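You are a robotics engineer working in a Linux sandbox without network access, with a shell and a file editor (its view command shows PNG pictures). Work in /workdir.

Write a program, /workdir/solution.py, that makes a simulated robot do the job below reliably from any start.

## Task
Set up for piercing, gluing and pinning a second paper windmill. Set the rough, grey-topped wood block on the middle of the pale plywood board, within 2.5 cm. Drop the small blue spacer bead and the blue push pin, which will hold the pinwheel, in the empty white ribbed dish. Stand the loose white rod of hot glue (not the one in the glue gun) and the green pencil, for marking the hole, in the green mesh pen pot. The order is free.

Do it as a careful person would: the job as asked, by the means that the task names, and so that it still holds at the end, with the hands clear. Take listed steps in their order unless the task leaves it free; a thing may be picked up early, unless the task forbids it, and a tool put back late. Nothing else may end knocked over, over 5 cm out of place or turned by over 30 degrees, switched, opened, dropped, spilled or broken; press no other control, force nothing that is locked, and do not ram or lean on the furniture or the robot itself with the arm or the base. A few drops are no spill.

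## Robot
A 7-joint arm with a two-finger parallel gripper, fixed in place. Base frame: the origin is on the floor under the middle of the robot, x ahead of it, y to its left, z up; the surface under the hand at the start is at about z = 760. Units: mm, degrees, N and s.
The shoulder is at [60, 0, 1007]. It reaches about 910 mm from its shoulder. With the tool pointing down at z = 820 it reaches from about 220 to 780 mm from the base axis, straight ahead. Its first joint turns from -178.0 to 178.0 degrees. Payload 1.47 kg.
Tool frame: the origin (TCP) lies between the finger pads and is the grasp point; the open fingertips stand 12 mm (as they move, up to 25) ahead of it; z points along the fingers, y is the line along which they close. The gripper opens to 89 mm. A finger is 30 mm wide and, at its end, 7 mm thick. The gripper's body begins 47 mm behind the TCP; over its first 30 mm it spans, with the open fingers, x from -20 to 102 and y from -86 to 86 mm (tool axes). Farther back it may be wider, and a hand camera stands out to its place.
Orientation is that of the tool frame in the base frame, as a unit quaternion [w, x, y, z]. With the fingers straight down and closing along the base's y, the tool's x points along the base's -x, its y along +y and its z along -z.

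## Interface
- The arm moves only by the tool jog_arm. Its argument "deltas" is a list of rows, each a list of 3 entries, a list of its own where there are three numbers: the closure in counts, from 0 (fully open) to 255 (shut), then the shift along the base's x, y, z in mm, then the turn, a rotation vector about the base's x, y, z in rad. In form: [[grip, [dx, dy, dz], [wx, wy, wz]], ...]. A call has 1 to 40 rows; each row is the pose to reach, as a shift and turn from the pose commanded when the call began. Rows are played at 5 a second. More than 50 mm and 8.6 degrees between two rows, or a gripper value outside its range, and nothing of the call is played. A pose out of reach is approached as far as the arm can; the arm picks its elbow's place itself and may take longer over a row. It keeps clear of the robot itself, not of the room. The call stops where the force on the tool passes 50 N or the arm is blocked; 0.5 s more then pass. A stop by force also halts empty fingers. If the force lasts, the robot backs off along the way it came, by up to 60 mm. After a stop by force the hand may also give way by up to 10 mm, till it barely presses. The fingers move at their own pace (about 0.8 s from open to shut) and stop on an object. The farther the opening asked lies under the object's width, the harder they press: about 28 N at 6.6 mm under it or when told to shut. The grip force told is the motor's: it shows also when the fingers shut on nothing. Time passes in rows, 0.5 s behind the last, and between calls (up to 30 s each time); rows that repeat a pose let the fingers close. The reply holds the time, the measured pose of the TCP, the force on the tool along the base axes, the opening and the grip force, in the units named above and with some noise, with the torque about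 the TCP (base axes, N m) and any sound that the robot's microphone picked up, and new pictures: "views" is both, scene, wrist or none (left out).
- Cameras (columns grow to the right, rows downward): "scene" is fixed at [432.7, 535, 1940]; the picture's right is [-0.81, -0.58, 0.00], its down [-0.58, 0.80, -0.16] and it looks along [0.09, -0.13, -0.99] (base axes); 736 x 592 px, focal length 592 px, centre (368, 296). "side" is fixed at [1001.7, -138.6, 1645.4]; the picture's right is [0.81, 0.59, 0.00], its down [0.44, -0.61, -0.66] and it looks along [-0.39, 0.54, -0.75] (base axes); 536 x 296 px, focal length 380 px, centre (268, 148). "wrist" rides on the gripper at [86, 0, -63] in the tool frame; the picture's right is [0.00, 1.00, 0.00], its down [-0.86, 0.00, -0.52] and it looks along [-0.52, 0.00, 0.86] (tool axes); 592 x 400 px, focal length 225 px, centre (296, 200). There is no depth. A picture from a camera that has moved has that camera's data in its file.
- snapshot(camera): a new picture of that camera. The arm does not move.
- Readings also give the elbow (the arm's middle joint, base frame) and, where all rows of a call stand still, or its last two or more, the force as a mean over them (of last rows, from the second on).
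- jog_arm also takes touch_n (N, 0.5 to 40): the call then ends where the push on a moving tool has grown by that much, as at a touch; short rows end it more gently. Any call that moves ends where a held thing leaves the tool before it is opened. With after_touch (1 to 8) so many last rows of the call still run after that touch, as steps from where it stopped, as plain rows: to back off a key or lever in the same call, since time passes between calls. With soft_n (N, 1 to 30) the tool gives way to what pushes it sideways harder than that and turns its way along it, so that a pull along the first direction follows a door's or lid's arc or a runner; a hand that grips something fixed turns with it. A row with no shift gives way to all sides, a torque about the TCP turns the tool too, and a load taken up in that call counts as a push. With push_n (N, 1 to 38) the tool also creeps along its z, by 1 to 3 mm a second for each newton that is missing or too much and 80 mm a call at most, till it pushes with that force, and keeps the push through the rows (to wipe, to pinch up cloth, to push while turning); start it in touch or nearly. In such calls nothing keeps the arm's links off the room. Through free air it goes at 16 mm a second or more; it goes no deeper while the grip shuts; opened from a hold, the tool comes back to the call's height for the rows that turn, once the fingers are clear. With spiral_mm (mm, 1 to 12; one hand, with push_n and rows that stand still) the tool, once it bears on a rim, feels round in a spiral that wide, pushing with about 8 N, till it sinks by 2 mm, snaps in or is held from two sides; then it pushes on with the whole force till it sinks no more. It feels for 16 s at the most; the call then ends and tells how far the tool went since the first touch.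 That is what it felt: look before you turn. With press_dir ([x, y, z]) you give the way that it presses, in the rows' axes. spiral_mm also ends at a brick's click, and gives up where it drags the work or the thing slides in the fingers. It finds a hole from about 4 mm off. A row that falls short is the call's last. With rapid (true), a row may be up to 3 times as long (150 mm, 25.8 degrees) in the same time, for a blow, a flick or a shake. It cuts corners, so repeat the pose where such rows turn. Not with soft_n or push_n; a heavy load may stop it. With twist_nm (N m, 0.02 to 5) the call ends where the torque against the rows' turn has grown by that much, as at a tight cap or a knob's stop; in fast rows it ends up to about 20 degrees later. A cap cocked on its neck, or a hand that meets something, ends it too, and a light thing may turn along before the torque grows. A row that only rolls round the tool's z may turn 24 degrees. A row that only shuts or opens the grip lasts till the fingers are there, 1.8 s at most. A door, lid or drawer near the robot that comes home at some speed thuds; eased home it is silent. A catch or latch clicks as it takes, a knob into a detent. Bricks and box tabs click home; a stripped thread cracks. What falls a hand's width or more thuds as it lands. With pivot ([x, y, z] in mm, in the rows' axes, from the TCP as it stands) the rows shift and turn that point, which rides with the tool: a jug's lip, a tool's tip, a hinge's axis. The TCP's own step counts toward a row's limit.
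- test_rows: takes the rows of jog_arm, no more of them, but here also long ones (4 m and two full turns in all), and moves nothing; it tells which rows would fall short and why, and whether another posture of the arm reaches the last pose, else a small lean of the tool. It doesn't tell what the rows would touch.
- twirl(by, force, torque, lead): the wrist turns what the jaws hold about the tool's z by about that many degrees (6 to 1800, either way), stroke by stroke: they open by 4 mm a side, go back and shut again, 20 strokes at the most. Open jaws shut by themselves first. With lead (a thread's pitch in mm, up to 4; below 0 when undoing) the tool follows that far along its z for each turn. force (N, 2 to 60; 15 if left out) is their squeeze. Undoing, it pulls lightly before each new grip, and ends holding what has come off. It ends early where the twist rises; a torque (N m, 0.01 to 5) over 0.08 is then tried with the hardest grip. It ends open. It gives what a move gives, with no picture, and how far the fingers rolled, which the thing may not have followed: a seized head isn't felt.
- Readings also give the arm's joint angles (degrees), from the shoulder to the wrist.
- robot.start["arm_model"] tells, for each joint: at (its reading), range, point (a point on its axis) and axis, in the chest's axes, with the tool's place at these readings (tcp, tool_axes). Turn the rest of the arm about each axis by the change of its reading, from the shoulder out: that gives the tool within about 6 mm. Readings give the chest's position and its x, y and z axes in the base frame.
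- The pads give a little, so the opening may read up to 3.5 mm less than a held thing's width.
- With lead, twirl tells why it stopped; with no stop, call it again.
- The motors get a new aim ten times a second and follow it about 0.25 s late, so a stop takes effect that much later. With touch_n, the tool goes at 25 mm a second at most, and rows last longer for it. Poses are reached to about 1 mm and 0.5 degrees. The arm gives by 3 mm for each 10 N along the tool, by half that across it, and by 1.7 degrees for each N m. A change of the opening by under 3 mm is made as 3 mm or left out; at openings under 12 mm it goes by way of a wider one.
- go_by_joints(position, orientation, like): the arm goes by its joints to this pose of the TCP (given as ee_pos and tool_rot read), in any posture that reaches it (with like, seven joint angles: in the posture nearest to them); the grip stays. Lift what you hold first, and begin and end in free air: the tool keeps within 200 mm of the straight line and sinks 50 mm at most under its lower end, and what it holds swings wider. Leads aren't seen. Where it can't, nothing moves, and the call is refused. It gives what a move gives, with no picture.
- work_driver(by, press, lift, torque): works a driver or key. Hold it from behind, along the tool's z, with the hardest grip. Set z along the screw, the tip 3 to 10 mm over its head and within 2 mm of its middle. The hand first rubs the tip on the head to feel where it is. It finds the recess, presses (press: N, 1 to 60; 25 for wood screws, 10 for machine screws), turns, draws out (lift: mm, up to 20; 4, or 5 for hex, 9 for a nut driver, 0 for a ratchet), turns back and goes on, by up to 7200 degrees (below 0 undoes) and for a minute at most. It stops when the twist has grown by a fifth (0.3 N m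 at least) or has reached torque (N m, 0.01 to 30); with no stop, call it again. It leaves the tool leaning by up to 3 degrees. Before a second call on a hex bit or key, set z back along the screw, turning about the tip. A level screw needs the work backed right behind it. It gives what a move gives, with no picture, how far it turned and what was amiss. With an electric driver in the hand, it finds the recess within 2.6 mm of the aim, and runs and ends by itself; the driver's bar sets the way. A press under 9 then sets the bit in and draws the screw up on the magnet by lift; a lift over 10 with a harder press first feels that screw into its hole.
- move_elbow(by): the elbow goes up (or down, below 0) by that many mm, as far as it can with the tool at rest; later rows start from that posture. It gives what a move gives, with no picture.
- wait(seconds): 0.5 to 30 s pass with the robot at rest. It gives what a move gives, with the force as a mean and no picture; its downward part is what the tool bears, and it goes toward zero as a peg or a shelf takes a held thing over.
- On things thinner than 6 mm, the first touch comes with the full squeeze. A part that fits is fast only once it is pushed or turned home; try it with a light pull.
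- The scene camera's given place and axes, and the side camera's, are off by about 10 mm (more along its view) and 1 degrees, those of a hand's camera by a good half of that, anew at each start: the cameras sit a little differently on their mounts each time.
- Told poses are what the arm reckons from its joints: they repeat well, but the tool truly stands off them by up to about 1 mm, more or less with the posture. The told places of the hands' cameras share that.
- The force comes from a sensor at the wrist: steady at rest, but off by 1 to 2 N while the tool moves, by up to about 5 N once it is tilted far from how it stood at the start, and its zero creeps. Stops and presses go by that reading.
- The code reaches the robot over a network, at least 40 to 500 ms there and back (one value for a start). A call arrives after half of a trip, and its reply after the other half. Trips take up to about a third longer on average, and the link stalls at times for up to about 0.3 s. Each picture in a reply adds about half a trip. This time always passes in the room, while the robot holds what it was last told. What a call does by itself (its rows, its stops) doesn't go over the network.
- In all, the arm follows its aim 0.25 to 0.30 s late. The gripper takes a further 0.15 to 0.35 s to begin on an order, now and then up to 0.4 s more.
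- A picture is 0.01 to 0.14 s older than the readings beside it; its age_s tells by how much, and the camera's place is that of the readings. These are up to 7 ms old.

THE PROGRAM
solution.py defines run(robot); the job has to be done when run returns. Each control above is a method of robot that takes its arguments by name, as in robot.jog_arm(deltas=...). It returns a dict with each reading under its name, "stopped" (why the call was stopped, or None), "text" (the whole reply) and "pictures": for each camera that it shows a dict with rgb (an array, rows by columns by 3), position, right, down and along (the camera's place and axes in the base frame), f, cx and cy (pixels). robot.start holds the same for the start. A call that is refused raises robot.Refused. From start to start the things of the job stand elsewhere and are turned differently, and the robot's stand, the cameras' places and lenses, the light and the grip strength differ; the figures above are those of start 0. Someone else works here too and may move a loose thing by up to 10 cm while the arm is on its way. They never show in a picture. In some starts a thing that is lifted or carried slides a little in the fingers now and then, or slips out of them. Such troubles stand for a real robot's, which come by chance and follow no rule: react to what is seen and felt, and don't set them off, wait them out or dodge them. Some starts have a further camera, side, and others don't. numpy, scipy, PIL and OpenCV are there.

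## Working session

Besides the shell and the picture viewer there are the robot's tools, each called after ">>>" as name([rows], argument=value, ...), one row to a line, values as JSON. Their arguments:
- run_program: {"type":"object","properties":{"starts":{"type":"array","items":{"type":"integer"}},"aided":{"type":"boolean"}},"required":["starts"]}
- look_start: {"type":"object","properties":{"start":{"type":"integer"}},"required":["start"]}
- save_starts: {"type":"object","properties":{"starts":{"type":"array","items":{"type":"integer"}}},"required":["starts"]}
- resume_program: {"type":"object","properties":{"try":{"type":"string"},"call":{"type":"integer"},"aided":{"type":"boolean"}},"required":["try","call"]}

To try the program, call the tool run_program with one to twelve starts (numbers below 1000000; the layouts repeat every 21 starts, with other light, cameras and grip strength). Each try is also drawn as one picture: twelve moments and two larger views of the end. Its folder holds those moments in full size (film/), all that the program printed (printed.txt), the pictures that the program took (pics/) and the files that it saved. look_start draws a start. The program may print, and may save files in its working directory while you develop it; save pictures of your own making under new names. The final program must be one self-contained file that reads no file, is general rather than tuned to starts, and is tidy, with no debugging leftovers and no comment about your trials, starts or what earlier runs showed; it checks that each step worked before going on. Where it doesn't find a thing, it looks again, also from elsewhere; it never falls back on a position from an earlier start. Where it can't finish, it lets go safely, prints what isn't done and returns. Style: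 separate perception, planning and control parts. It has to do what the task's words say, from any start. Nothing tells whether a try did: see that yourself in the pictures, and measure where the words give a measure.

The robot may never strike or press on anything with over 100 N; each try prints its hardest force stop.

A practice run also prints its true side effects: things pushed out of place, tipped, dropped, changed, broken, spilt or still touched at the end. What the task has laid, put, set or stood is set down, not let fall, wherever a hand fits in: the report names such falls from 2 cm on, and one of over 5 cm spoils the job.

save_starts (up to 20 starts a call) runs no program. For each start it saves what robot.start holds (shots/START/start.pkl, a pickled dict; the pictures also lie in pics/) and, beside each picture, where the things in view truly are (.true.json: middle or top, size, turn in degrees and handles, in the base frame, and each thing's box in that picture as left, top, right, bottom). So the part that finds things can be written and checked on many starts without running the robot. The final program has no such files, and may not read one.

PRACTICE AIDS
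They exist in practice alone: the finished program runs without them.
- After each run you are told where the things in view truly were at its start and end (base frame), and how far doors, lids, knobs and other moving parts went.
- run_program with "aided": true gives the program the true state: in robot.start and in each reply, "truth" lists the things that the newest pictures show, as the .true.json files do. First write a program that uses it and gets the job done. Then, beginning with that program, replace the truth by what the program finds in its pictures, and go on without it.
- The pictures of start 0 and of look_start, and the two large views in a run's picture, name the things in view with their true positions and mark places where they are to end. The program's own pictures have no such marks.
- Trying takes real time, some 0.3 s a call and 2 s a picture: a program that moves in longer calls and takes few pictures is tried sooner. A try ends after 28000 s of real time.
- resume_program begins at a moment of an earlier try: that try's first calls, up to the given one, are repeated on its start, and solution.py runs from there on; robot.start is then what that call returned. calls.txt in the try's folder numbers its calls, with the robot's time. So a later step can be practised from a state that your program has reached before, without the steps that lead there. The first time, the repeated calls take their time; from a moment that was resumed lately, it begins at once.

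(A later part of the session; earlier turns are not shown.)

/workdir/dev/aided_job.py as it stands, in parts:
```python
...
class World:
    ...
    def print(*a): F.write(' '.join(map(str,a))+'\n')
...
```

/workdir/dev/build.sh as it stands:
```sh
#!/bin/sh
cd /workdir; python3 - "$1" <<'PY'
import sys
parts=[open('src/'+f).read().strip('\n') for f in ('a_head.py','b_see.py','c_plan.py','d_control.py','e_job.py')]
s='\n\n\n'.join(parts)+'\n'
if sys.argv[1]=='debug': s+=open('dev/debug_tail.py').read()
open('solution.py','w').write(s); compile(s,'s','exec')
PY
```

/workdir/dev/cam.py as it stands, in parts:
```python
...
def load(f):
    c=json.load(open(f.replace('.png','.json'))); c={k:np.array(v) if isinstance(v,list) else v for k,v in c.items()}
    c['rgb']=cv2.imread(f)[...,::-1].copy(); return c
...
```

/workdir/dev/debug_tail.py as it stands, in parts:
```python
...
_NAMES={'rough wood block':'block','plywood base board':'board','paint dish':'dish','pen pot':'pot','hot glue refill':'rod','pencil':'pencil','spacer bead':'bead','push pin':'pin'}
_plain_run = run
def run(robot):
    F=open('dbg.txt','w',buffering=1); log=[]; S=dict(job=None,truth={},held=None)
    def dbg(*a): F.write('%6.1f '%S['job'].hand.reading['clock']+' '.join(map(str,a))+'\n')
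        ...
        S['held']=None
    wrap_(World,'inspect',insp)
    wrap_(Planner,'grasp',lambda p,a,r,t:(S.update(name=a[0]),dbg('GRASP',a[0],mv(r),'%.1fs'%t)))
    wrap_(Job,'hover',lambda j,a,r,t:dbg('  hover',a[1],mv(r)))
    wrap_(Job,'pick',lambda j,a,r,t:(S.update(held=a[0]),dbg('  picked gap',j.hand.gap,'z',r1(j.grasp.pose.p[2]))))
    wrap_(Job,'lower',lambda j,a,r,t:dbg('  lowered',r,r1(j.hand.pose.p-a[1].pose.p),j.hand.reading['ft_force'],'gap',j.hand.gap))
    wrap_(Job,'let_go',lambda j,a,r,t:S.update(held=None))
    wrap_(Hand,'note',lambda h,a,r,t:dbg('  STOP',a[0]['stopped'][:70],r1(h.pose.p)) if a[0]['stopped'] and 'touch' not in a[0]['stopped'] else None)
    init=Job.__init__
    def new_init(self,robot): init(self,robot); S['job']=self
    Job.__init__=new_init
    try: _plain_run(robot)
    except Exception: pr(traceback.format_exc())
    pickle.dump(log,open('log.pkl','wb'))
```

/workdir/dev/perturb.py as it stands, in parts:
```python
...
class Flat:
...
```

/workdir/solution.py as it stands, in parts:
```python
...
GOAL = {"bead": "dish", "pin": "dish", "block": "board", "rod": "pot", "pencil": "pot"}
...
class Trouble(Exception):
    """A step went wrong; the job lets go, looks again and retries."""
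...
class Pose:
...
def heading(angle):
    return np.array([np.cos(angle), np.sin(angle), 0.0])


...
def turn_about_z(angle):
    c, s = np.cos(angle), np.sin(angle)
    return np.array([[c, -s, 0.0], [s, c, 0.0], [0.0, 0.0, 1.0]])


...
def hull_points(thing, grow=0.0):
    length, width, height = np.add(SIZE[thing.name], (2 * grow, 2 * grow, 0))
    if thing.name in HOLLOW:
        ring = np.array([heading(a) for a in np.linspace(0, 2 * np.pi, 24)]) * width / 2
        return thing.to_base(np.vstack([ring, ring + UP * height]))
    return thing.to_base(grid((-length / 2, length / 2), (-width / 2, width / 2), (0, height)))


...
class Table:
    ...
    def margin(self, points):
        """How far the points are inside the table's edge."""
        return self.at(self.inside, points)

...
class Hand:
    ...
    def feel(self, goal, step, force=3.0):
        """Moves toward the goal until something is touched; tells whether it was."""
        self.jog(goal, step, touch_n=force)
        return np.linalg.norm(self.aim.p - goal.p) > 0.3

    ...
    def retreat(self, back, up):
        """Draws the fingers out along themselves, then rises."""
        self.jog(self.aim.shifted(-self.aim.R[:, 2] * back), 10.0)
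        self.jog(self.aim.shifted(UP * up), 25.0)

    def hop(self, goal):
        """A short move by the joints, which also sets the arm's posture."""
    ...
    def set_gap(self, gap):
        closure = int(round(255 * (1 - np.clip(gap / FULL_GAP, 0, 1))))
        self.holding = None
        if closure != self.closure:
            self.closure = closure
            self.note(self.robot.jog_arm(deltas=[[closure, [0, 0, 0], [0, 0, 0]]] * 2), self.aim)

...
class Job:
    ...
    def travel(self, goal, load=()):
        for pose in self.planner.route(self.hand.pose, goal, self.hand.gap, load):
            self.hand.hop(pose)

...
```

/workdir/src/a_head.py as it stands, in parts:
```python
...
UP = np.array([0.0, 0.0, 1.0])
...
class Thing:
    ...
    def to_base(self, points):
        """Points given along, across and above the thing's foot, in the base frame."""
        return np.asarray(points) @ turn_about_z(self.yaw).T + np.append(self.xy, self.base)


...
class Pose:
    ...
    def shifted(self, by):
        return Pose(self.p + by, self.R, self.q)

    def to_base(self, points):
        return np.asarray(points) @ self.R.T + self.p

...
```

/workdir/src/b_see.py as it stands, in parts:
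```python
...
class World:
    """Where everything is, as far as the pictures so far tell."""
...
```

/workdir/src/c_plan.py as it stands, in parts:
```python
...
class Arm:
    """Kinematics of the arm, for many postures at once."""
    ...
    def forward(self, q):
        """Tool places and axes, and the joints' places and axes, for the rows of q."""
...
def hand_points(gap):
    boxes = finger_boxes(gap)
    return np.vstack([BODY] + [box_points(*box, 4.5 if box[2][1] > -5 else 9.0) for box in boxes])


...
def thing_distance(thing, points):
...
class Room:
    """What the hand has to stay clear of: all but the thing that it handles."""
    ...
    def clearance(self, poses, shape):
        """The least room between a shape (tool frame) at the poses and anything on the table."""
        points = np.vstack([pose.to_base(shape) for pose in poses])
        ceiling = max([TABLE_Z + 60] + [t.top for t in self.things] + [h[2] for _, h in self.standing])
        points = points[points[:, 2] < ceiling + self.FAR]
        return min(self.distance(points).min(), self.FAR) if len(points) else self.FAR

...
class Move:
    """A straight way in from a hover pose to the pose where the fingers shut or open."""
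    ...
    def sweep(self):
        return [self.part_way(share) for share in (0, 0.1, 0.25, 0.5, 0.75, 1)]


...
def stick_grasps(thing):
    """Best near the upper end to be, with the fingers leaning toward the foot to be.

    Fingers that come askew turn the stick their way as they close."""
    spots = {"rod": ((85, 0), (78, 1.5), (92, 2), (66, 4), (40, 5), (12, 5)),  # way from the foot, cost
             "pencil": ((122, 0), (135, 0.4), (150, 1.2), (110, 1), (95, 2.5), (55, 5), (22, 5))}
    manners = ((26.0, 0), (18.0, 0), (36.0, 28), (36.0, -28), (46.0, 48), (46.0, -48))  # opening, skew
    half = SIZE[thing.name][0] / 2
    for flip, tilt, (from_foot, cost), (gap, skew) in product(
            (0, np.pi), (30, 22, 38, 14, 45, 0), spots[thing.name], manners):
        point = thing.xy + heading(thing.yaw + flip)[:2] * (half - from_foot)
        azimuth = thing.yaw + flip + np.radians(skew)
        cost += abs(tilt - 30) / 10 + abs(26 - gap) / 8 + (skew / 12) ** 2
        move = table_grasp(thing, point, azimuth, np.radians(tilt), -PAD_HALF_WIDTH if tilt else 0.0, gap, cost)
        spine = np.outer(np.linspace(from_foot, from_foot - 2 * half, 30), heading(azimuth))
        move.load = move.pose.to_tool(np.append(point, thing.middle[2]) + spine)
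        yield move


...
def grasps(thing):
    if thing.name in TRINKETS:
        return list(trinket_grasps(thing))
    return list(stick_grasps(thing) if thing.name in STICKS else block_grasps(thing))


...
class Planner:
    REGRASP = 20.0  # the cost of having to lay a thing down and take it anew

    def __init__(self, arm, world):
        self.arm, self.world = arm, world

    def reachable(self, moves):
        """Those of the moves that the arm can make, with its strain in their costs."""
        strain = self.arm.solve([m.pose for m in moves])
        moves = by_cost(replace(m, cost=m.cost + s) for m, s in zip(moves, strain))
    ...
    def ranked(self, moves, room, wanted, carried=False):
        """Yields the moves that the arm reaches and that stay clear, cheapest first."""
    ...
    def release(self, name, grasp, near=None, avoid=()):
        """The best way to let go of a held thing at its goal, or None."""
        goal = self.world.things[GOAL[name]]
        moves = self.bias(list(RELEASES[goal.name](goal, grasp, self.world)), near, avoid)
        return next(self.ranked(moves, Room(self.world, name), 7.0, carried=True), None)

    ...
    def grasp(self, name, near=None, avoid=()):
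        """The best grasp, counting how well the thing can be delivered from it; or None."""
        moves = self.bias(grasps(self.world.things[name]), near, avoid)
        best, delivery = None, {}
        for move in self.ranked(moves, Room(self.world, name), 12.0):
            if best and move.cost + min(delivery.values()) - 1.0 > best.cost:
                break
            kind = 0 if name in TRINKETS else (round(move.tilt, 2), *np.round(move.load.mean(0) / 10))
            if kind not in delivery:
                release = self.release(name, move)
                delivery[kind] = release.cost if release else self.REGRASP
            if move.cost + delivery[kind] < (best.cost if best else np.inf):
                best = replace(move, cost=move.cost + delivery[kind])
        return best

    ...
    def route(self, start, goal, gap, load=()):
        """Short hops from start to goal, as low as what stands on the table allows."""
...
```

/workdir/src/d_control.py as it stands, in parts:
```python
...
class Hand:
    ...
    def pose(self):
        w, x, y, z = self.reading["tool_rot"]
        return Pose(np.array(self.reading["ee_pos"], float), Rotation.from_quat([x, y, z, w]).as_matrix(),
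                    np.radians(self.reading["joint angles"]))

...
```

```bash
cd /workdir; sed -i 's/REGRASP = 20.0/REGRASP = 25.0/' src/c_plan.py; grep -h -A4 "hover pot" runs/011*/dbg.txt runs/009*/dbg.txt | grep -E "hover pot|lowered|inspect" | awk '/hover pot/{h=$0} /lowered/{l=$0} /inspect/{ if ($0 !~ /pencil/) print substr(h,19), "|", substr(l,18), "|", $NF}'; cat > dev/case2.py <<'E'
import sys; sys.path.insert(0,'dev')
from lib import *
from perturb import Flat
L=pickle.load(open('runs/011_start8/log.pkl','rb'))
arm=Arm(pickle.load(open('shots/8/start.pkl','rb')))
W=pickle.loads(L[17]['world']); w=World(arm.shoulder,Flat()); w.things={n:Thing(**d) for n,d in W['things'].items()}
P=Planner(arm,w); room=Room(w,'rod')
for k,g in zip(range(12),P.ranked(grasps(w.things['rod']),room,12.)):
    m=P.release('rod',g)
    print(np.round(g.pose.p),round(np.degrees(g.tilt)),g.gap,round(g.cost,1),round(room.clearance(g.sweep(),hand_points(g.gap)),1),'|',m and (round(m.cost,1),round(np.degrees(m.tilt)),np.round(m.pose.to_base(g.load)[[0,-1]]-np.append(w.things['pot'].xy,764)).tolist(),[round(room.clearance([m.pose.shifted(-UP*d)],hand_points(15.)),1) for d in (0,4,8)]))
E
python3 dev/case2.py
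```

```text
 [552.0, 83.4, 866.2] az 20 tilt 40 gap 15.0 cost 4.6 | True [0.1, -0.1, -8.2] [0.4, 2.1, 0.2] gap 6.8 | 21)]
 [787.1, 62.2, 866.2] az 120 tilt 40 gap 15.0 cost 5.0 | True [0.4, 0.1, -7.5] [0.6, 0.1, -0.1] gap 6.7 | 21)]
 [759.7, 60.8, 866.2] az -100 tilt 40 gap 15.0 cost 5.0 | True [-0.0, -0.0, -7.7] [0.0, 0.5, -0.4] gap 6.7 | 22)]
 [614.2, 134.6, 866.2] az 80 tilt 40 gap 15.0 cost 4.8 | True [-0.2, -0.0, -7.8] [0.0, -0.5, -0.1] gap 6.8 | 22)]
 [759.3, 58.8, 866.2] az -100 tilt 40 gap 15.0 cost 5.0 | True [0.1, -0.3, -8.0] [0.2, 0.2, 0.1] gap 6.7 | 19)]
 [599.5, 167.1, 866.2] az -40 tilt 40 gap 15.0 cost 4.8 | True [-0.2, 0.1, -8.2] [-0.1, -0.7, -0.1] gap 6.7 | 23)]
 [699.9, 21.6, 866.2] az -80 tilt 40 gap 15.0 cost 4.9 | True [0.0, -0.1, -8.4] [0.0, -0.4, 0.5] gap 6.7 | 21)]
 [572.0, -362.5, 861.5] az -120 tilt 42 gap 15.0 cost 11.0 | True [0.4, 0.2, -7.0] [0.0, 0.2, 2.6] gap 6.8 | 42)]
 [589.4, 76.6, 866.2] az -40 tilt 40 gap 15.0 cost 4.7 | True [0.0, -0.5, -8.1] [0.3, 0.0, 0.1] gap 6.8 | 23)]
 [646.9, 56.8, 866.2] az -60 tilt 40 gap 15.0 cost 4.8 | True [-0.2, -0.0, -7.8] [0.3, -0.3, -0.1] gap 6.8 | 21)]
 [720.8, 45.3, 866.2] az 100 tilt 40 gap 15.0 cost 4.9 | True [0.1, 0.4, -8.3] [0.4, 0.2, 0.0] gap 6.7 | 22)]
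 [702.7, 139.4, 862.9] az 100 tilt 32 gap 15.0 cost 3.0 | True [-0.2, -0.4, -5.6] [0.0, -0.8, -0.5] gap 6.6 | 24)]
 [787.1, 62.4, 866.2] az 120 tilt 40 gap 15.0 cost 5.0 | True [0.6, 0.2, -8.3] [0.3, 0.0, 0.1] gap 6.7 | 22)]
 [697.3, 144.6, 866.2] az -80 tilt 40 gap 15.0 cost 4.9 | True [-0.1, -0.3, -7.5] [-0.2, 0.2, -1.1] gap 6.8 | 23)]
 [734.6, 92.0, 866.2] az -100 tilt 40 gap 15.0 cost 5.0 | True [0.0, 0.2, -7.4] [0.6, 0.1, -0.2] gap 6.6 | 19)]
 [598.9, 166.5, 866.2] az -40 tilt 40 gap 15.0 cost 4.8 | True [0.3, -0.3, -8.2] [-0.3, 0.1, -0.5] gap 6.7 | 23)]
[594.  78. 788.] 14 26.0 3.4 6.5 | None
[590.  78. 789.] 22 26.0 3.5 5.4 | (np.float64(11.0), 42, [[-10.0, -17.0, 14.0], [12.0, 20.0, 104.0]], [np.float64(1.5), np.float64(-0.1), np.float64(-1.3)])
[594.  78. 788.] 14 18.0 3.9 7.4 | None
[586.  78. 789.] 30 26.0 4.3 4.0 | (np.float64(4.9), 40, [[-4.0, -8.0, 14.0], [13.0, 22.0, 108.0]], [np.float64(7.0), np.float64(3.0), np.float64(-0.4)])
[590.  78. 789.] 22 18.0 4.5 5.4 | (np.float64(10.8), 42, [[-10.0, -17.0, 14.0], [12.0, 20.0, 104.0]], [np.float64(1.6), np.float64(-0.0), np.float64(-1.2)])
[579.  78. 789.] 30 26.0 4.7 6.2 | (np.float64(3.2), 40, [[-4.0, -8.0, 7.0], [13.0, 22.0, 101.0]], [np.float64(6.6), np.float64(2.8), np.float64(1.1)])
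[585.  78. 785.] 0 26.0 4.8 6.4 | None
[601.  78. 788.] 14 26.0 4.8 6.6 | None
[585.  78. 785.] 0 18.0 4.9 8.0 | None
[583.  78. 789.] 22 26.0 5.0 6.2 | (np.float64(5.1), 48, [[-4.0, -8.0, 14.0], [13.0, 22.0, 108.0]], [np.float64(6.9), np.float64(2.9), np.float64(0.6)])
[597.  78. 789.] 22 26.0 5.0 5.4 | None
[582.  78. 789.] 38 26.0 5.1 4.7 | (np.float64(2.9), 32, [[-4.0, -8.0, 7.0], [13.0, 22.0, 101.0]], [np.float64(6.5), np.float64(2.6), np.float64(0.6)])
```

```bash
cd /workdir; python3 - <<'E'
p='src/c_plan.py'; s=open(p).read()
s=s.replace('''"rod": ((85, 0), (78, 1.5), (92, 2), (66, 4), (40, 5), (12, 5)),''','''"rod": ((90, 0), (84, 0.5), (77, 1.5), (60, 4), (35, 5), (12, 5)),''')
s=s.replace("*np.round(move.load.mean(0) / 10))","*np.round(move.load.mean(0) / 4))")
open(p,'w').write(s)
p='dev/debug_tail.py'; s=open(p).read()
s=s.replace("    init=Job.__init__","    exec(_FAULTS,{**globals(),'S':S,'dbg':dbg,'robot':robot})\n    init=Job.__init__")
s=s.replace("_plain_run = run","_plain_run = run\n_FAULTS = ''")
open(p,'w').write(s)
s=open('dev/build.sh').read()
s=s.replace("open('solution.py','w')","if sys.argv[1]=='faults': s+=open('dev/debug_tail.py').read().replace(\"_FAULTS = ''\",'_FAULTS = '+repr(open('dev/faults.py').read()))\nopen('solution.py','w')")
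open('dev/build.sh','w').write(s)
E
cat > dev/faults.py <<'E'
import os,re
m=re.search(r'start(\d+)',os.getcwd()); N=int(m.group(1)) if m else -1
dbg0=lambda *a: dbg('FAULT',*a)
PLAN={ # what goes wrong once, by start
 25:{'bead':('shift',70),'block':('shift',45),'rod':('shift',60)},
 26:{'pin':('shift',30),'block':('shift',100),'pencil':('shift',90)},
 27:{'bead':('drop',0.6),'pin':('drop',0.8),'rod':('beside',58),'block':('drop',0.8)},
 28:{'bead':('drop',0.3),'rod':('drop',0.85),'pencil':('drop',0.85),'block':('shift',25)},
 29:{'rod':('beside',52),'pencil':('beside',55),'block':('drop',1.0)},
 30:{'rod':('drop',1.0),'pencil':('drop',1.0),'pin':('drop',1.0),'block':('shift',70)},
}.get(N,{})
rng=np.random.default_rng(N+5)
old_place=Job.place
def place(self,name):
    kind,v=PLAN.pop(name,(None,0)); w=self.world; h=self.hand; g=self.grasp
    if kind: dbg0(name,kind,v)
    if kind=='shift':
        t=w.things[GOAL[name]]
        for _ in range(300):
            n=replace(t,xy=t.xy+heading(rng.uniform(0,7))[:2]*v)
            P=hull_points(n)
            if w.table.margin(P).min()>5 and np.linalg.norm(n.xy-[60,0])<700 and all(thing_distance(o,P).min()>10 for q,o in w.things.items() if q!=n.name): break
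        w.things[n.name]=n
    if kind=='drop':
        mv=self.planner.release(name,g); path=[h.pose]+self.planner.route(h.pose,mv.hover,h.gap,g.load)
        d=np.cumsum([0]+[np.linalg.norm((b.p-a.p)[:2])+1e-3 for a,b in zip(path,path[1:])]); want=v*d[-1]
        for k in range(1,len(path)):
            if d[k]<=want+1e-6: h.hop(path[k]); continue
            q=path[k-1].q+(path[k].q-path[k-1].q)*(want-d[k-1])/(d[k]-d[k-1]); p,R,_,_=self.arm.forward(q[None]); h.hop(Pose(p[0],R[0],q)); break
        h.set_gap(h.gap+14); self.hand.robot.wait(seconds=1.0); h.set_gap(0); raise Trouble('(fault) dropped')
    if kind=='beside':
        pot=w.things['pot']; ms=[]
        for a in range(0,360,15):
            for turn in range(0,360,20):
                R=turn_about_z(np.radians(turn))@g.pose.R; P=g.load@R.T; c=pot.xy+heading(np.radians(a))[:2]*(v+30)
                p=np.append(c-P[:,:2].mean(0),g.pose.p[2]); pose=Pose(p,R); dd=thing_distance(pot,pose.to_base(g.load)).min()
                if 6<dd<v-30 and w.table.margin(pose.to_base(g.load)).min()>20: ms.append(Move(pose,pose.shifted(UP*120),g.gap,rng.uniform(0,3),g.tilt,g.load))
        mv=next(self.planner.ranked(ms,Room(w),3.0)); self.travel(mv.hover,g.load); h.feel(mv.pose.shifted(UP*1),5.0); h.set_gap(16); h.retreat(40,60)
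        raise Trouble('(fault) laid beside the pot')
    old_place(self,name)
Job.place=place
E
dev/build.sh faults; head -c 600 runs/011_start8/calls.txt
```

```text
1 1.6 s go_by_joints
2 3.2 s go_by_joints
3 4.7 s go_by_joints
4 6.3 s go_by_joints
5 6.4 s snapshot
6 8.0 s go_by_joints
7 8.1 s snapshot
8 9.7 s go_by_joints
9 9.8 s snapshot
10 11.4 s go_by_joints
11 11.5 s snapshot
12 13.6 s jog_arm
13 13.6 s snapshot
14 15.7 s jog_arm
15 22.5 s jog_arm
16 23.7 s go_by_joints
17 25.1 s go_by_joints
18 27.3 s go_by_joints
19 27.4 s snapshot
20 29.1 s jog_arm
21 32.9 s jog_arm
22 33.0 s snapshot
23 33.9 s jog_arm
24 35.1 s jog_arm
25 36.9 s jog_arm
26 37.8 s jog_arm
27 39.4 s jog_arm
28 40.8 s jog_arm
29 42.0 s go_by_joints
30 44.2 s go_by_joints
31 45.5 s g
```

>>> run_program(starts=[25,26,27,28,29,30], aided=true)

```text
start 25: the program ran to its end; ended at 487 s after 293 calls; force stops 0; side effects: none; picture: runs/012_start25/film.png
truly, at the start (base frame, mm): rough wood block middle [10.0, 674.0, 782.0], turned -45.0 degrees; plywood base board middle [233.0, 624.0, 764.0], turned -135.0 degrees; paint dish middle [627.0, 233.0, 783.0], turned 111.0 degrees; hot glue refill middle [417.0, 460.0, 763.0], turned -45.0 degrees; pen pot middle [723.0, 98.0, 809.0], turned 156.0 degrees; wooden windmill stand middle [912.0, 672.0, 782.0], turned -45.0 degrees; pencil middle [503.0, 388.0, 764.0], turned 107.0 degrees
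truly, at the end (base frame, mm): rough wood block middle [233.0, 623.0, 791.0], turned -135.0 degrees; plywood base board middle [233.0, 624.0, 764.0], turned -135.0 degrees; spacer bead middle [633.0, 240.0, 771.0], turned -72.0 degrees; paint dish middle [627.0, 233.0, 783.0], turned 111.0 degrees; hot glue refill middle [722.0, 110.0, 811.0], turned 163.0 degrees; pen pot middle [723.0, 98.0, 809.0], turned 156.0 degrees; wooden windmill stand middle [912.0, 672.0, 782.0], turned -45.0 degrees; pencil middle [730.0, 113.0, 836.0], turned 83.0 degrees; bradawl middle [791.0, 230.0, 769.0], turned 133.0 degrees; hot glue gun middle [933.0, 150.0, 810.0], turned -173.0 degrees; glue gun trigger middle [940.0, 150.0, 799.0], slid to -0.0 (shut 0.0, open 12.0); bamboo stick middle [741.0, 362.0, 762.0], turned 42.0 degrees; bamboo stick middle [710.0, 379.0, 762.0], turned 48.0 degrees
truly, parts that move: glue gun trigger slides from 0 (shut) to 12 (open) mm: -0 at the start, -0 to -0 on the way, -0 at the end; chequered pinwheel hub turns from 0 (shut) to 360 (open) degrees: 0 at the start, 0 to 0 on the way, 0 at the end; glue gun switch slides from 0 (shut) to 8 (open) mm: 0 at the start, 0 to 0 on the way, 0 at the end
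bead: the dish is not where it was
block: the board is not where it was
rod: the pot is not where it was
Done: block on the board, bead and pin in the dish, rod and pencil in the pot.

start 26: the program ran to its end; ended at 453 s after 281 calls; force stops 0; side effects: none; picture: runs/012_start26/film.png
truly, at the start (base frame, mm): rough wood block middle [157.0, 552.0, 782.0], turned -45.0 degrees; plywood base board middle [273.0, 438.0, 764.0], turned -58.0 degrees; spacer bead middle [376.0, 525.0, 763.0], turned 100.0 degrees; paint dish middle [495.0, 211.0, 783.0], turned 124.0 degrees; hot glue refill middle [488.0, 460.0, 763.0], turned -45.0 degrees; pen pot middle [716.0, 141.0, 809.0], turned 61.0 degrees; wooden windmill stand middle [983.0, 672.0, 782.0], turned -45.0 degrees; pencil middle [723.0, 480.0, 764.0], turned -157.0 degrees
truly, at the end (base frame, mm): rough wood block middle [276.0, 439.0, 791.0], turned -58.0 degrees; plywood base board middle [273.0, 438.0, 764.0], turned -58.0 degrees; spacer bead middle [502.0, 218.0, 771.0], turned 92.0 degrees; paint dish middle [495.0, 211.0, 783.0], turned 124.0 degrees; push pin middle [490.0, 217.0, 773.0], turned -52.0 degrees; hot glue refill middle [723.0, 130.0, 811.0], turned 22.0 degrees; pen pot middle [716.0, 141.0, 809.0], turned 61.0 degrees; wooden windmill stand middle [983.0, 672.0, 782.0], turned -45.0 degrees; pencil middle [730.0, 132.0, 836.0], turned -50.0 degrees; bradawl middle [862.0, 230.0, 769.0], turned 133.0 degrees; bamboo stick middle [812.0, 362.0, 762.0], turned 42.0 degrees; bamboo stick middle [781.0, 379.0, 762.0], turned 48.0 degrees; hot glue gun middle [1004.0, 150.0, 810.0], turned -173.0 degrees; glue gun trigger middle [1010.0, 151.0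, 799.0], slid to -0.0 (shut 0.0, open 12.0)
truly, parts that move: chequered pinwheel hub turns from 0 (shut) to 360 (open) degrees: 0 at the start, 0 to 0 on the way, 0 at the end; glue gun trigger slides from 0 (shut) to 12 (open) mm: -0 at the start, -0 to -0 on the way, -0 at the end; glue gun switch slides from 0 (shut) to 8 (open) mm: 0 at the start, 0 to 0 on the way, 0 at the end
pin: the dish is not where it was
block: the board is not under the block
pencil: it slipped out of the fingers
pencil: the pencil is not where it was
Done: block on the board, bead and pin in the dish, rod and pencil in the pot.

start 27: the program ran to its end; ended at 576 s after 324 calls; force stops 0; side effects: none; picture: runs/012_start27/film.png
truly, at the start (base frame, mm): rough wood block middle [136.0, 552.0, 782.0], turned -45.0 degrees; plywood base board middle [293.0, 542.0, 764.0], turned 144.0 degrees; spacer bead middle [207.0, 429.0, 763.0], turned -178.0 degrees; paint dish middle [423.0, 191.0, 783.0], turned -24.0 degrees; hot glue refill middle [417.0, 460.0, 763.0], turned -45.0 degrees; pen pot middle [700.0, 25.0, 809.0], turned 126.0 degrees; wooden windmill stand middle [924.0, 706.0, 782.0], turned -134.0 degrees; pencil middle [616.0, 428.0, 764.0], turned -93.0 degrees
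truly, at the end (base frame, mm): rough wood block middle [291.0, 543.0, 791.0], turned -36.0 degrees; plywood base board middle [294.0, 543.0, 764.0], turned 143.0 degrees; paint dish middle [423.0, 191.0, 783.0], turned -23.0 degrees; hot glue refill middle [700.0, 38.0, 811.0], turned -179.0 degrees; pen pot middle [700.0, 25.0, 809.0], turned 126.0 degrees; wooden windmill stand middle [924.0, 706.0, 782.0], turned -134.0 degrees; pencil middle [702.0, 41.0, 836.0], turned 84.0 degrees; bradawl middle [791.0, 230.0, 769.0], turned 133.0 degrees; hot glue gun middle [933.0, 149.0, 810.0], turned -173.0 degrees; glue gun trigger middle [940.0, 150.0, 799.0], slid to -0.0 (shut 0.0, open 12.0); bamboo stick middle [741.0, 362.0, 762.0], turned 42.0 degrees; bamboo stick middle [711.0, 378.0, 762.0], turned 48.0 degrees
truly, parts that move: chequered pinwheel hub turns from 0 (shut) to 360 (open) degrees: 0 at the start, 0 to 0 on the way, 0 at the end; glue gun switch slides from 0 (shut) to 8 (open) mm: 0 at the start, 0 to 0 on the way, 0 at the end; glue gun trigger slides from 0 (shut) to 12 (open) mm: -0 at the start, -0 to -0 on the way, -0 at the end
bead: (fault) dropped
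pin: (fault) dropped
block: the block is not where it was
block: (fault) dropped
rod: (fault) laid beside the pot
Done: block on the board, bead and pin in the dish, rod and pencil in the pot.

start 28: the program ran to its end; ended at 541 s after 343 calls; force stops 0; side effects: none; picture: runs/012_start28/film.png
truly, at the start (base frame, mm): rough wood block middle [30.0, 703.0, 782.0], turned -45.0 degrees; plywood base board middle [323.0, 654.0, 764.0], turned -4.0 degrees; paint dish middle [687.0, 151.0, 783.0], turned -83.0 degrees; hot glue refill middle [488.0, 530.0, 763.0], turned -45.0 degrees; pen pot middle [637.0, 368.0, 809.0], turned -87.0 degrees; wooden windmill stand middle [967.0, 734.0, 782.0], turned 136.0 degrees; pencil middle [404.0, 308.0, 764.0], turned 134.0 degrees
truly, at the end (base frame, mm): rough wood block middle [319.0, 654.0, 791.0], turned -4.0 degrees; plywood base board middle [323.0, 654.0, 764.0], turned -4.0 degrees; spacer bead middle [693.0, 156.0, 771.0], turned -66.0 degrees; paint dish middle [687.0, 151.0, 783.0], turned -83.0 degrees; push pin middle [681.0, 156.0, 772.0], turned 149.0 degrees; hot glue refill middle [638.0, 369.0, 803.0], turned 32.0 degrees; pen pot middle [637.0, 368.0, 809.0], turned -87.0 degrees; wooden windmill stand middle [967.0, 734.0, 782.0], turned 136.0 degrees; pencil middle [651.0, 360.0, 836.0], turned -22.0 degrees; bamboo stick middle [781.0, 449.0, 762.0], turned 48.0 degrees; bamboo stick middle [812.0, 433.0, 762.0], turned 42.0 degrees; bradawl middle [862.0, 301.0, 769.0], turned 133.0 degrees
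truly, parts that move: chequered pinwheel hub turns from 0 (shut) to 360 (open) degrees: 0 at the start, 0 to 0 on the way, 0 at the end; glue gun trigger slides from 0 (shut) to 12 (open) mm: -0 at the start, -0 to -0 on the way, -0 at the end
bead: (fault) dropped
rod: (fault) dropped
pencil: (fault) dropped
pencil: the pot is not where it was
Done: block on the board, bead and pin in the dish, rod and pencil in the pot.

start 29: the program ran to its end; ended at 479 s after 287 calls; force stops 0; side effects: none; picture: runs/012_start29/film.png
truly, at the start (base frame, mm): rough wood block middle [413.0, 531.0, 782.0], turned -90.0 degrees; plywood base board middle [538.0, 179.0, 764.0], turned 159.0 degrees; spacer bead middle [428.0, 198.0, 763.0], turned -44.0 degrees; paint dish middle [508.0, -112.0, 783.0], turned -134.0 degrees; push pin middle [489.0, -20.0, 764.0], turned -90.0 degrees; hot glue refill middle [620.0, 80.0, 763.0], turned -90.0 degrees; pen pot middle [576.0, -355.0, 809.0], turned 162.0 degrees; wooden windmill stand middle [1120.0, -120.0, 782.0], turned -90.0 degrees; pencil middle [760.0, 5.0, 764.0], turned 172.0 degrees
truly, at the end (base frame, mm): rough wood block middle [536.0, 175.0, 791.0], turned 162.0 degrees; plywood base board middle [538.0, 179.0, 764.0], turned 159.0 degrees; paint dish middle [508.0, -112.0, 783.0], turned -134.0 degrees; hot glue refill middle [572.0, -357.0, 806.0], turned -55.0 degrees; pen pot middle [576.0, -355.0, 809.0], turned 162.0 degrees; wooden windmill stand middle [1120.0, -120.0, 782.0], turned -90.0 degrees; pencil middle [561.0, -361.0, 836.0], turned -145.0 degrees; bradawl middle [722.0, -347.0, 769.0], turned 88.0 degrees; hot glue gun middle [765.0, -504.0,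 810.0], turned 142.0 degrees; bamboo stick middle [780.0, -218.0, 762.0], turned -3.0 degrees; bamboo stick middle [770.0, -185.0, 762.0], turned 3.0 degrees
truly, parts that move: chequered pinwheel hub turns from 0 (shut) to 360 (open) degrees: 0 at the start, 0 to 0 on the way, 0 at the end
block: (fault) dropped
rod: (fault) laid beside the pot
pencil: (fault) laid beside the pot
pencil: the pencil is not where it was
Done: block on the board, bead and pin in the dish, rod and pencil in the pot.

start 30: the program ran to its end; ended at 792 s after 377 calls; force stops 0; side effects: none; picture: runs/012_start30/film.png
truly, at the start (base frame, mm): rough wood block middle [359.0, 436.0, 782.0], turned -45.0 degrees; plywood base board middle [437.0, 656.0, 764.0], turned -106.0 degrees; spacer bead middle [365.0, 353.0, 763.0], turned -138.0 degrees; paint dish middle [619.0, 465.0, 783.0], turned -130.0 degrees; hot glue refill middle [488.0, 531.0, 763.0], turned -45.0 degrees; pen pot middle [684.0, 335.0, 809.0], turned 136.0 degrees; wooden windmill stand middle [983.0, 743.0, 782.0], turned -45.0 degrees; pencil middle [566.0, 219.0, 764.0], turned -40.0 degrees
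truly, at the end (base frame, mm): rough wood block middle [344.0, 479.0, 782.0], turned -108.0 degrees; plywood base board middle [437.0, 656.0, 764.0], turned -106.0 degrees; spacer bead middle [632.0, 474.0, 771.0], turned -175.0 degrees; paint dish middle [619.0, 465.0, 783.0], turned -130.0 degrees; push pin middle [620.0, 466.0, 773.0], turned -53.0 degrees; hot glue refill middle [679.0, 324.0, 811.0], turned 176.0 degrees; pen pot middle [684.0, 335.0, 809.0], turned 136.0 degrees; wooden windmill stand middle [983.0, 743.0, 782.0], turned -45.0 degrees; pencil middle [699.0, 330.0, 835.0], turned -15.0 degrees; bamboo stick middle [781.0, 449.0, 762.0], turned 48.0 degrees; bamboo stick middle [812.0, 433.0, 762.0], turned 42.0 degrees; bradawl middle [862.0, 301.0, 769.0], turned 133.0 degrees; hot glue gun middle [1004.0, 220.0, 810.0], turned -173.0 degrees; glue gun trigger middle [1010.0, 221.0, 799.0], slid to -0.0 (shut 0.0, open 12.0)
truly, parts that move: chequered pinwheel hub turns from 0 (shut) to 360 (open) degrees: 0 at the start, 0 to 0 on the way, 0 at the end; glue gun trigger slides from 0 (shut) to 12 (open) mm: -0 at the start, -0 to -0 on the way, -0 at the end
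pin: (fault) dropped
block: the board is not where it was
block: no way to get at the board
block: no way to get at the board
block: the block is not where it was
block: no way to get at the board
block: no way to get at the board
rod: (fault) dropped
pencil: (fault) dropped
Not done: the block was not seen at its place (board).
```

```bash
cd /workdir; cut -c1-190 runs/012_start30/dbg.txt | grep -v -E "STOP stopped in row|refresh"; for s in 25 26 28 29; do echo == $s; grep -E "FAULT|PRINT|MOVED|lowered|inspect.*(pot|board)" runs/012_start$s/dbg.txt | cut -c1-200 | grep -v "lowered True" ; done
```

```text
  22.3 survey#3 3 pot:0.67/1.0/2 dish:0.99/1.0/3 block:0.78/1.0/6 board:0.99/1.0/2 rod:0.97/1.0/5 pencil:0.85/1.0/7 bead:0.23/1.0/4 pin:0.20/1.0 5s
  22.3 GRASP bead [365.4, 349.4, 784.8] az 50 tilt 0 gap 30.0 cost 1.1 0.5s
  34.9   hover bead [364.7, 352.3, 784.8] az 50 tilt 0 gap 30.0 cost 1.1
  52.9   picked gap 12.0 z 784.3
  60.1   inhand bead [2.9, 0.3, -0.5] tilt 10 gap 12.0
  60.1   hover dish [621.9, 468.1, 801.6] az 40 tilt 10 gap 18.0 cost 1.1
  65.0   lowered True [-0.0, 0.1, -0.3] [0.0, -0.2, -0.2] gap 12.0
  75.2 inspect#7 dish ['bead'] [(98, 1.0)]  
  75.2 GRASP pin [462.6, 361.2, 784.8] az 47 tilt 0 gap 30.0 cost 2.4 0.5s
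  80.6   hover pin [461.3, 362.5, 784.8] az 47 tilt 0 gap 30.0 cost 2.4
  98.1   picked gap 8.4 z 784.8
  98.1 FAULT pin drop 1.0
 111.8 PRINT pin: (fault) dropped
 130.8   MOVED pin [466.0, 367.0, 764.0] [620.0, 466.0, 773.0] tilt 98
 135.0 survey#12 3 pot:0.67/1.0/2 dish:0.99/1.0/3 block:0.77/1.0/6 board:1.00/1.0/2 rod:0.97/1.0/4 pencil:0.83/1.0/7 6s
 152.9 survey#15 6 pot:0.69/1.0/1 dish:0.98/1.0/2 block:0.77/1.0/6 board:1.00/1.0/1 rod:0.98/1.0/3 pencil:0.85/1.0/7 10s
 173.7 survey#18 9 pot:0.69/1.0/1 dish:0.98/1.0/2 block:0.75/1.0/7 board:1.00/1.0/1 rod:0.98/1.0/3 pencil:0.91/1.0/6 14s
 194.2 inspect#19 dish ['bead', 'pin'] [(99, 1.0), (66, 2.5)]  
 194.2 GRASP block [358.8, 429.4, 802.5] az 135 tilt 0 gap 76.0 cost 25.2 0.2s
 201.9   hover block [357.5, 435.2, 802.5] az 135 tilt 0 gap 76.0 cost 25.2
 217.3   picked gap 48.0 z 802.5
 217.3 FAULT block shift 70
 221.5   hover board [395.0, 598.7, 811.5] az 74 tilt 0 gap 68.0 cost 0.1
 228.3   lowered True [0.7, 0.3, 0.5] [-0.1, 0.1, -1.8] gap 48.0
 239.8 PRINT block: the board is not where it was
 254.8 survey#25 3 pot:0.67/1.0/2 dish:0.99/1.0/3 block:0.71/1.0/3 board:0.99/0.6/3 rod:0.96/1.0/4 pencil:0.85/1.0/7 6s
 254.8 GRASP block [398.6, 595.1, 802.5] az 72 tilt 0 gap 76.0 cost 25.0 0.3s
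 270.0   hover block [395.3, 596.2, 802.5] az 76 tilt 0 gap 76.0 cost 25.0
 286.3   picked gap 48.0 z 802.5
 286.3 PRINT block: no way to get at the board
 310.5   MOVED block [396.0, 596.0, 791.0] [304.0, 500.0, 782.0] tilt 0
 319.4 survey#30 3 pot:0.67/1.0/2 dish:0.99/1.0/3 block:0.75/1.0/4 board:1.00/1.0/2 rod:0.97/1.0/5 pencil:0.83/1.0/6 5s
 319.4 GRASP block [302.6, 496.7, 802.5] az 73 tilt 0 gap 76.0 cost 25.0 0.2s
 334.4   hover block [303.6, 499.9, 802.5] az 73 tilt 0 gap 76.0 cost 25.0
 350.6   picked gap 48.0 z 802.5
 350.6 PRINT block: no way to get at the board
 372.3   MOVED block [304.0, 500.0, 782.0] [296.0, 507.0, 782.0] tilt 0
 380.9 survey#35 3 pot:0.67/1.0/2 dish:0.99/1.0/3 block:0.75/1.0/4 board:1.00/1.0/2 rod:0.97/1.0/6 pencil:0.84/1.0/7 5s
 380.9 GRASP block [294.7, 503.7, 802.5] az 75 tilt 0 gap 76.0 cost 25.0 0.3s
 395.2   hover block [295.4, 506.7, 802.5] az 74 tilt 0 gap 76.0 cost 25.0
 402.0   MOVED block [296.0, 507.0, 782.0] [364.0, 472.0, 782.0] tilt 0
 402.0 PRINT block: the block is not where it was
 421.6 survey#40 3 pot:0.67/1.0/2 dish:0.99/1.0/3 block:0.77/1.0/3 board:1.00/1.0/2 rod:0.97/1.0/5 pencil:0.84/1.0/7 6s
 421.6 GRASP block [362.9, 469.5, 802.5] az 72 tilt 0 gap 76.0 cost 25.0 0.3s
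 436.3   hover block [363.9, 472.8, 802.5] az 72 tilt 0 gap 76.0 cost 25.0
 452.3   picked gap 48.0 z 802.5
 452.3 PRINT block: no way to get at the board
 473.8   MOVED block [364.0, 472.0, 782.0] [353.0, 473.0, 782.0] tilt 0
 482.6 survey#45 3 pot:0.68/1.0/2 dish:0.99/1.0/3 block:0.78/1.0/3 board:1.00/1.0/2 rod:0.97/1.0/5 pencil:0.84/1.0/7 5s
 482.6 GRASP block [351.7, 470.0, 802.5] az 72 tilt 0 gap 76.0 cost 25.0 0.3s
 497.1   hover block [352.2, 472.7, 802.5] az 72 tilt 0 gap 76.0 cost 25.0
 513.2   picked gap 48.0 z 802.5
 513.2 PRINT block: no way to get at the board
 535.1   MOVED block [353.0, 473.0, 782.0] [344.0, 479.0, 782.0] tilt 0
 543.5 survey#50 3 pot:0.67/1.0/2 dish:0.99/1.0/3 block:0.77/1.0/3 board:1.00/1.0/2 rod:0.96/1.0/4 pencil:0.82/1.0/7 5s
 543.5 GRASP rod [458.7, 498.9, 789.1] az 45 tilt 30 gap 26.0 cost 4.5 2.3s
 560.5   hover rod [459.2, 501.5, 789.1] az 45 tilt 30 gap 26.0 cost 4.5
 578.7   picked gap 6.8 z 789.1
 578.7 FAULT rod drop 1.0
 592.1 PRINT rod: (fault) dropped
 603.9   MOVED rod [488.0, 531.0, 763.0] [679.0, 324.0, 811.0] tilt 26
 612.5 survey#55 3 pot:0.68/1.0/2 dish:0.99/1.0/3 block:0.76/1.0/3 board:1.00/1.0/2 pencil:0.84/1.0/7 5s
 629.4 survey#58 6 pot:0.71/1.0/5 dish:0.99/1.0/2 block:0.76/1.0/3 board:1.00/1.0/1 pencil:0.86/1.0/7 10s
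 650.0 survey#61 9 pot:0.71/1.0/5 dish:0.98/1.0/2 block:0.74/1.0/3 board:1.00/1.0/1 pencil:0.91/1.0/6 14s
 670.4 inspect#62 pot ['bead', 'pin', 'rod']  [('rod', [-0.5, -0.6, -0.4], 27, 26)] 
 670.4 GRASP pencil [604.5, 182.0, 789.1] az 140 tilt 30 gap 26.0 cost 3.1 2.6s
 683.9   hover pencil [606.4, 183.9, 789.1] az 140 tilt 30 gap 26.0 cost 3.1
 701.3   picked gap 7.6 z 789.1
 701.3 FAULT pencil drop 1.0
 714.4 PRINT pencil: (fault) dropped
 726.6   MOVED pencil [566.0, 219.0, 764.0] [699.0, 330.0, 835.0] tilt 57
 734.6 survey#67 3 pot:0.66/1.0/2 dish:0.99/1.0/3 block:0.76/1.0/3 board:1.00/1.0/1 4s
 750.2 survey#70 6 pot:0.68/1.0/5 dish:0.98/1.0/2 block:0.76/1.0/3 board:1.00/1.0/1 7s
 767.7 survey#73 9 pot:0.68/1.0/5 dish:0.98/1.0/2 block:0.74/1.0/4 board:1.00/1.0/1 9s
 783.8 inspect#74 pot ['bead', 'pencil', 'pin', 'rod']  [('rod', [-0.8, -11.5, 3.4], 15, 26), ('pencil', [6.9, -6.9, 8.1], 26, 57)] 
 787.1 inspect#75 dish ['bead', 'pencil', 'pin', 'rod'] [(103, 1.0), (71, 2.4)]  
 790.5 inspect#76 pot ['bead', 'pencil', 'pin', 'rod']  [('rod', [-2.0, -13.1, 3.8], 13, 26), ('pencil', [6.9, -7.1, 8.1], 26, 57)] 
 790.5 PRINT Not done: the block was not seen at its place (board).
== 25
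  46.0 FAULT bead shift 70
  47.6 PRINT bead: the dish is not where it was
  70.1   MOVED bead [627.0, 301.0, 822.0] [520.0, 255.0, 763.0] tilt 0
 189.2 FAULT block shift 45
 208.0 PRINT block: the board is not where it was
 236.6 inspect#27 board ['bead', 'pin']   [-45.0, 5.0, 27.0]
 272.8 inspect#30 board ['bead', 'block', 'pin']   [0.0, -1.0, 27.0]
 297.7 FAULT rod shift 60
 306.8 PRINT rod: the pot is not where it was
 332.4   MOVED rod [689.0, 55.0, 928.0] [398.0, 478.0, 763.0] tilt 90
 417.9 inspect#41 pot ['bead', 'block', 'pin', 'rod']  [('rod', [-0.3, -0.8, -0.5], 27, 25)] 
 472.8 inspect#45 pot ['bead', 'block', 'pencil', 'pin', 'rod']  [('rod', [-0.5, -1.4, -0.5], 27, 25), ('pencil', [-1.5, 9.3, 7.4], 26, 56)] 
 479.8 inspect#47 board ['bead', 'block', 'pencil', 'pin', 'rod']   [0.0, -1.0, 27.0]
 486.7 inspect#48 pot ['bead', 'block', 'pencil', 'pin', 'rod']  [('rod', [-0.3, -1.3, -0.5], 27, 25), ('pencil', [-1.3, 9.4, 7.4], 26, 56)] 
 486.7 PRINT Done: block on the board, bead and pin in the dish, rod and pencil in the pot.
== 26
  81.8 FAULT pin shift 30
  85.3 PRINT pin: the dish is not where it was
 127.6   MOVED pin [528.0, 218.0, 824.0] [459.0, 306.0, 764.0] tilt 93
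 179.3 FAULT block shift 100
 187.6 PRINT block: the board is not under the block
 208.7   MOVED block [157.0, 552.0, 782.0] [148.0, 554.0, 782.0] tilt 0
 255.9 inspect#25 board ['bead', 'block', 'pin']   [3.0, 1.0, 27.0]
 306.6 inspect#29 pot ['bead', 'block', 'pin', 'rod']  [('rod', [-1.2, 2.5, -0.8], 28, 25)] 
 329.7 FAULT pencil shift 90
 332.0 PRINT pencil: it slipped out of the fingers
 343.1   MOVED pencil [723.0, 480.0, 764.0] [720.0, 481.0, 764.0] tilt 18
 366.0   MOVED pencil [720.0, 481.0, 764.0] [754.0, 436.0, 764.0] tilt 54
 366.0 PRINT pencil: the pencil is not where it was
 440.2 inspect#43 pot ['bead', 'block', 'pencil', 'pin', 'rod']  [('rod', [-1.4, 1.3, -0.2], 26, 25), ('pencil', [4.0, -7.3, 6.6], 27, 72)] 
 447.2 inspect#45 board ['bead', 'block', 'pencil', 'pin', 'rod']   [3.0, 1.0, 27.0]
 452.5 inspect#46 pot ['bead', 'block', 'pencil', 'pin', 'rod']  [('rod', [-1.4, 1.3, -0.2], 26, 25), ('pencil', [4.0, -7.3, 6.6], 27, 72)] 
 452.5 PRINT Done: block on the board, bead and pin in the dish, rod and pencil in the pot.
== 28
  42.2 FAULT bead drop 0.3
  49.2 PRINT bead: (fault) dropped
  58.6   MOVED bead [368.0, 513.0, 763.0] [467.0, 406.0, 763.0] tilt 0
 170.3 FAULT block shift 25
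 191.3 inspect#20 board ['bead', 'block', 'pin']   [-20.0, 2.0, 27.0]
 212.1 FAULT rod drop 0.85
 223.9 PRINT rod: (fault) dropped
 232.3   MOVED rod [488.0, 530.0, 763.0] [638.0, 369.0, 803.0] tilt 43
 290.1 inspect#32 pot ['bead', 'block', 'pin', 'rod']  [('rod', [0.6, -1.0, 0.1], 42, 43)] 
 315.8 FAULT pencil drop 0.85
 325.3 PRINT pencil: (fault) dropped
 335.5   MOVED pencil [404.0, 308.0, 764.0] [693.0, 266.0, 764.0] tilt 18
 375.4 PRINT pencil: the pot is not where it was
 398.6   MOVED pencil [640.0, 344.0, 958.0] [563.0, 267.0, 764.0] tilt 18
 465.0 inspect#47 pot ['bead', 'block', 'pencil', 'pin', 'rod']  [('rod', [-0.9, -1.3, 0.3], 42, 43), ('pencil', [9.1, -2.4, 7.0], 26, 55)] 
 473.2 inspect#49 board ['bead', 'pencil', 'pin', 'rod']   [-20.0, 2.0, 27.0]
 477.6 inspect#50 pot ['bead', 'pencil', 'pin', 'rod']  [('rod', [-1.1, -1.3, 0.3], 42, 43), ('pencil', [8.9, -2.4, 7.0], 26, 55)] 
 493.9 inspect#54 board ['bead', 'pencil', 'pin', 'rod']   [-20.0, 2.0, 27.0]
 528.6 inspect#57 board ['bead', 'block', 'pencil', 'pin', 'rod']   [-4.0, 0.0, 27.0]
 537.8 inspect#59 board ['bead', 'block', 'pencil', 'pin', 'rod']   [-4.0, 0.0, 27.0]
 540.6 inspect#60 pot ['bead', 'block', 'pencil', 'pin', 'rod']  [('rod', [0.1, -1.1, 0.3], 42, 43), ('pencil', [8.9, -2.4, 7.0], 26, 55)] 
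 540.6 PRINT Done: block on the board, bead and pin in the dish, rod and pencil in the pot.
== 29
 129.8 FAULT block drop 1.0
 138.5 PRINT block: (fault) dropped
 148.2   MOVED block [413.0, 531.0, 782.0] [536.0, 175.0, 791.0] tilt 0
 167.9 inspect#20 board ['bead', 'block', 'pin']   [-2.0, -4.0, 27.0]
 195.0 FAULT rod beside 52
 214.5 PRINT rod: (fault) laid beside the pot
 224.9   MOVED rod [620.0, 80.0, 763.0] [549.0, -278.0, 763.0] tilt 90
 305.5 inspect#30 pot ['bead', 'block', 'pin', 'rod']  [('rod', [-1.1, -2.2, 0.4], 25, 24)] 
 329.5 FAULT pencil beside 55
 346.6 PRINT pencil: (fault) laid beside the pot
 354.7   MOVED pencil [760.0, 5.0, 764.0] [502.0, -319.0, 764.0] tilt 0
 384.5   MOVED pencil [502.0, -319.0, 764.0] [473.0, -388.0, 764.0] tilt 54
 384.5 PRINT pencil: the pencil is not where it was
 465.5   MOVED rod [567.0, -364.0, 811.0] [572.0, -357.0, 806.0] tilt 36
 465.5 inspect#47 pot ['bead', 'block', 'pencil', 'pin', 'rod']  [('rod', [-6.6, -10.3, 5.8], 24, 36), ('pencil', [-8.7, -6.0, 6.2], 28, 55)] 
 473.5 inspect#49 board ['bead', 'block', 'pencil', 'pin', 'rod']   [-2.0, -4.0, 27.0]
 478.9 inspect#50 pot ['bead', 'block', 'pencil', 'pin', 'rod']  [('rod', [-6.8, -10.1, 5.8], 24, 36), ('pencil', [-8.9, -5.8, 6.2], 28, 55)] 
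 478.9 PRINT Done: block on the board, bead and pin in the dish, rod and pencil in the pot.
```

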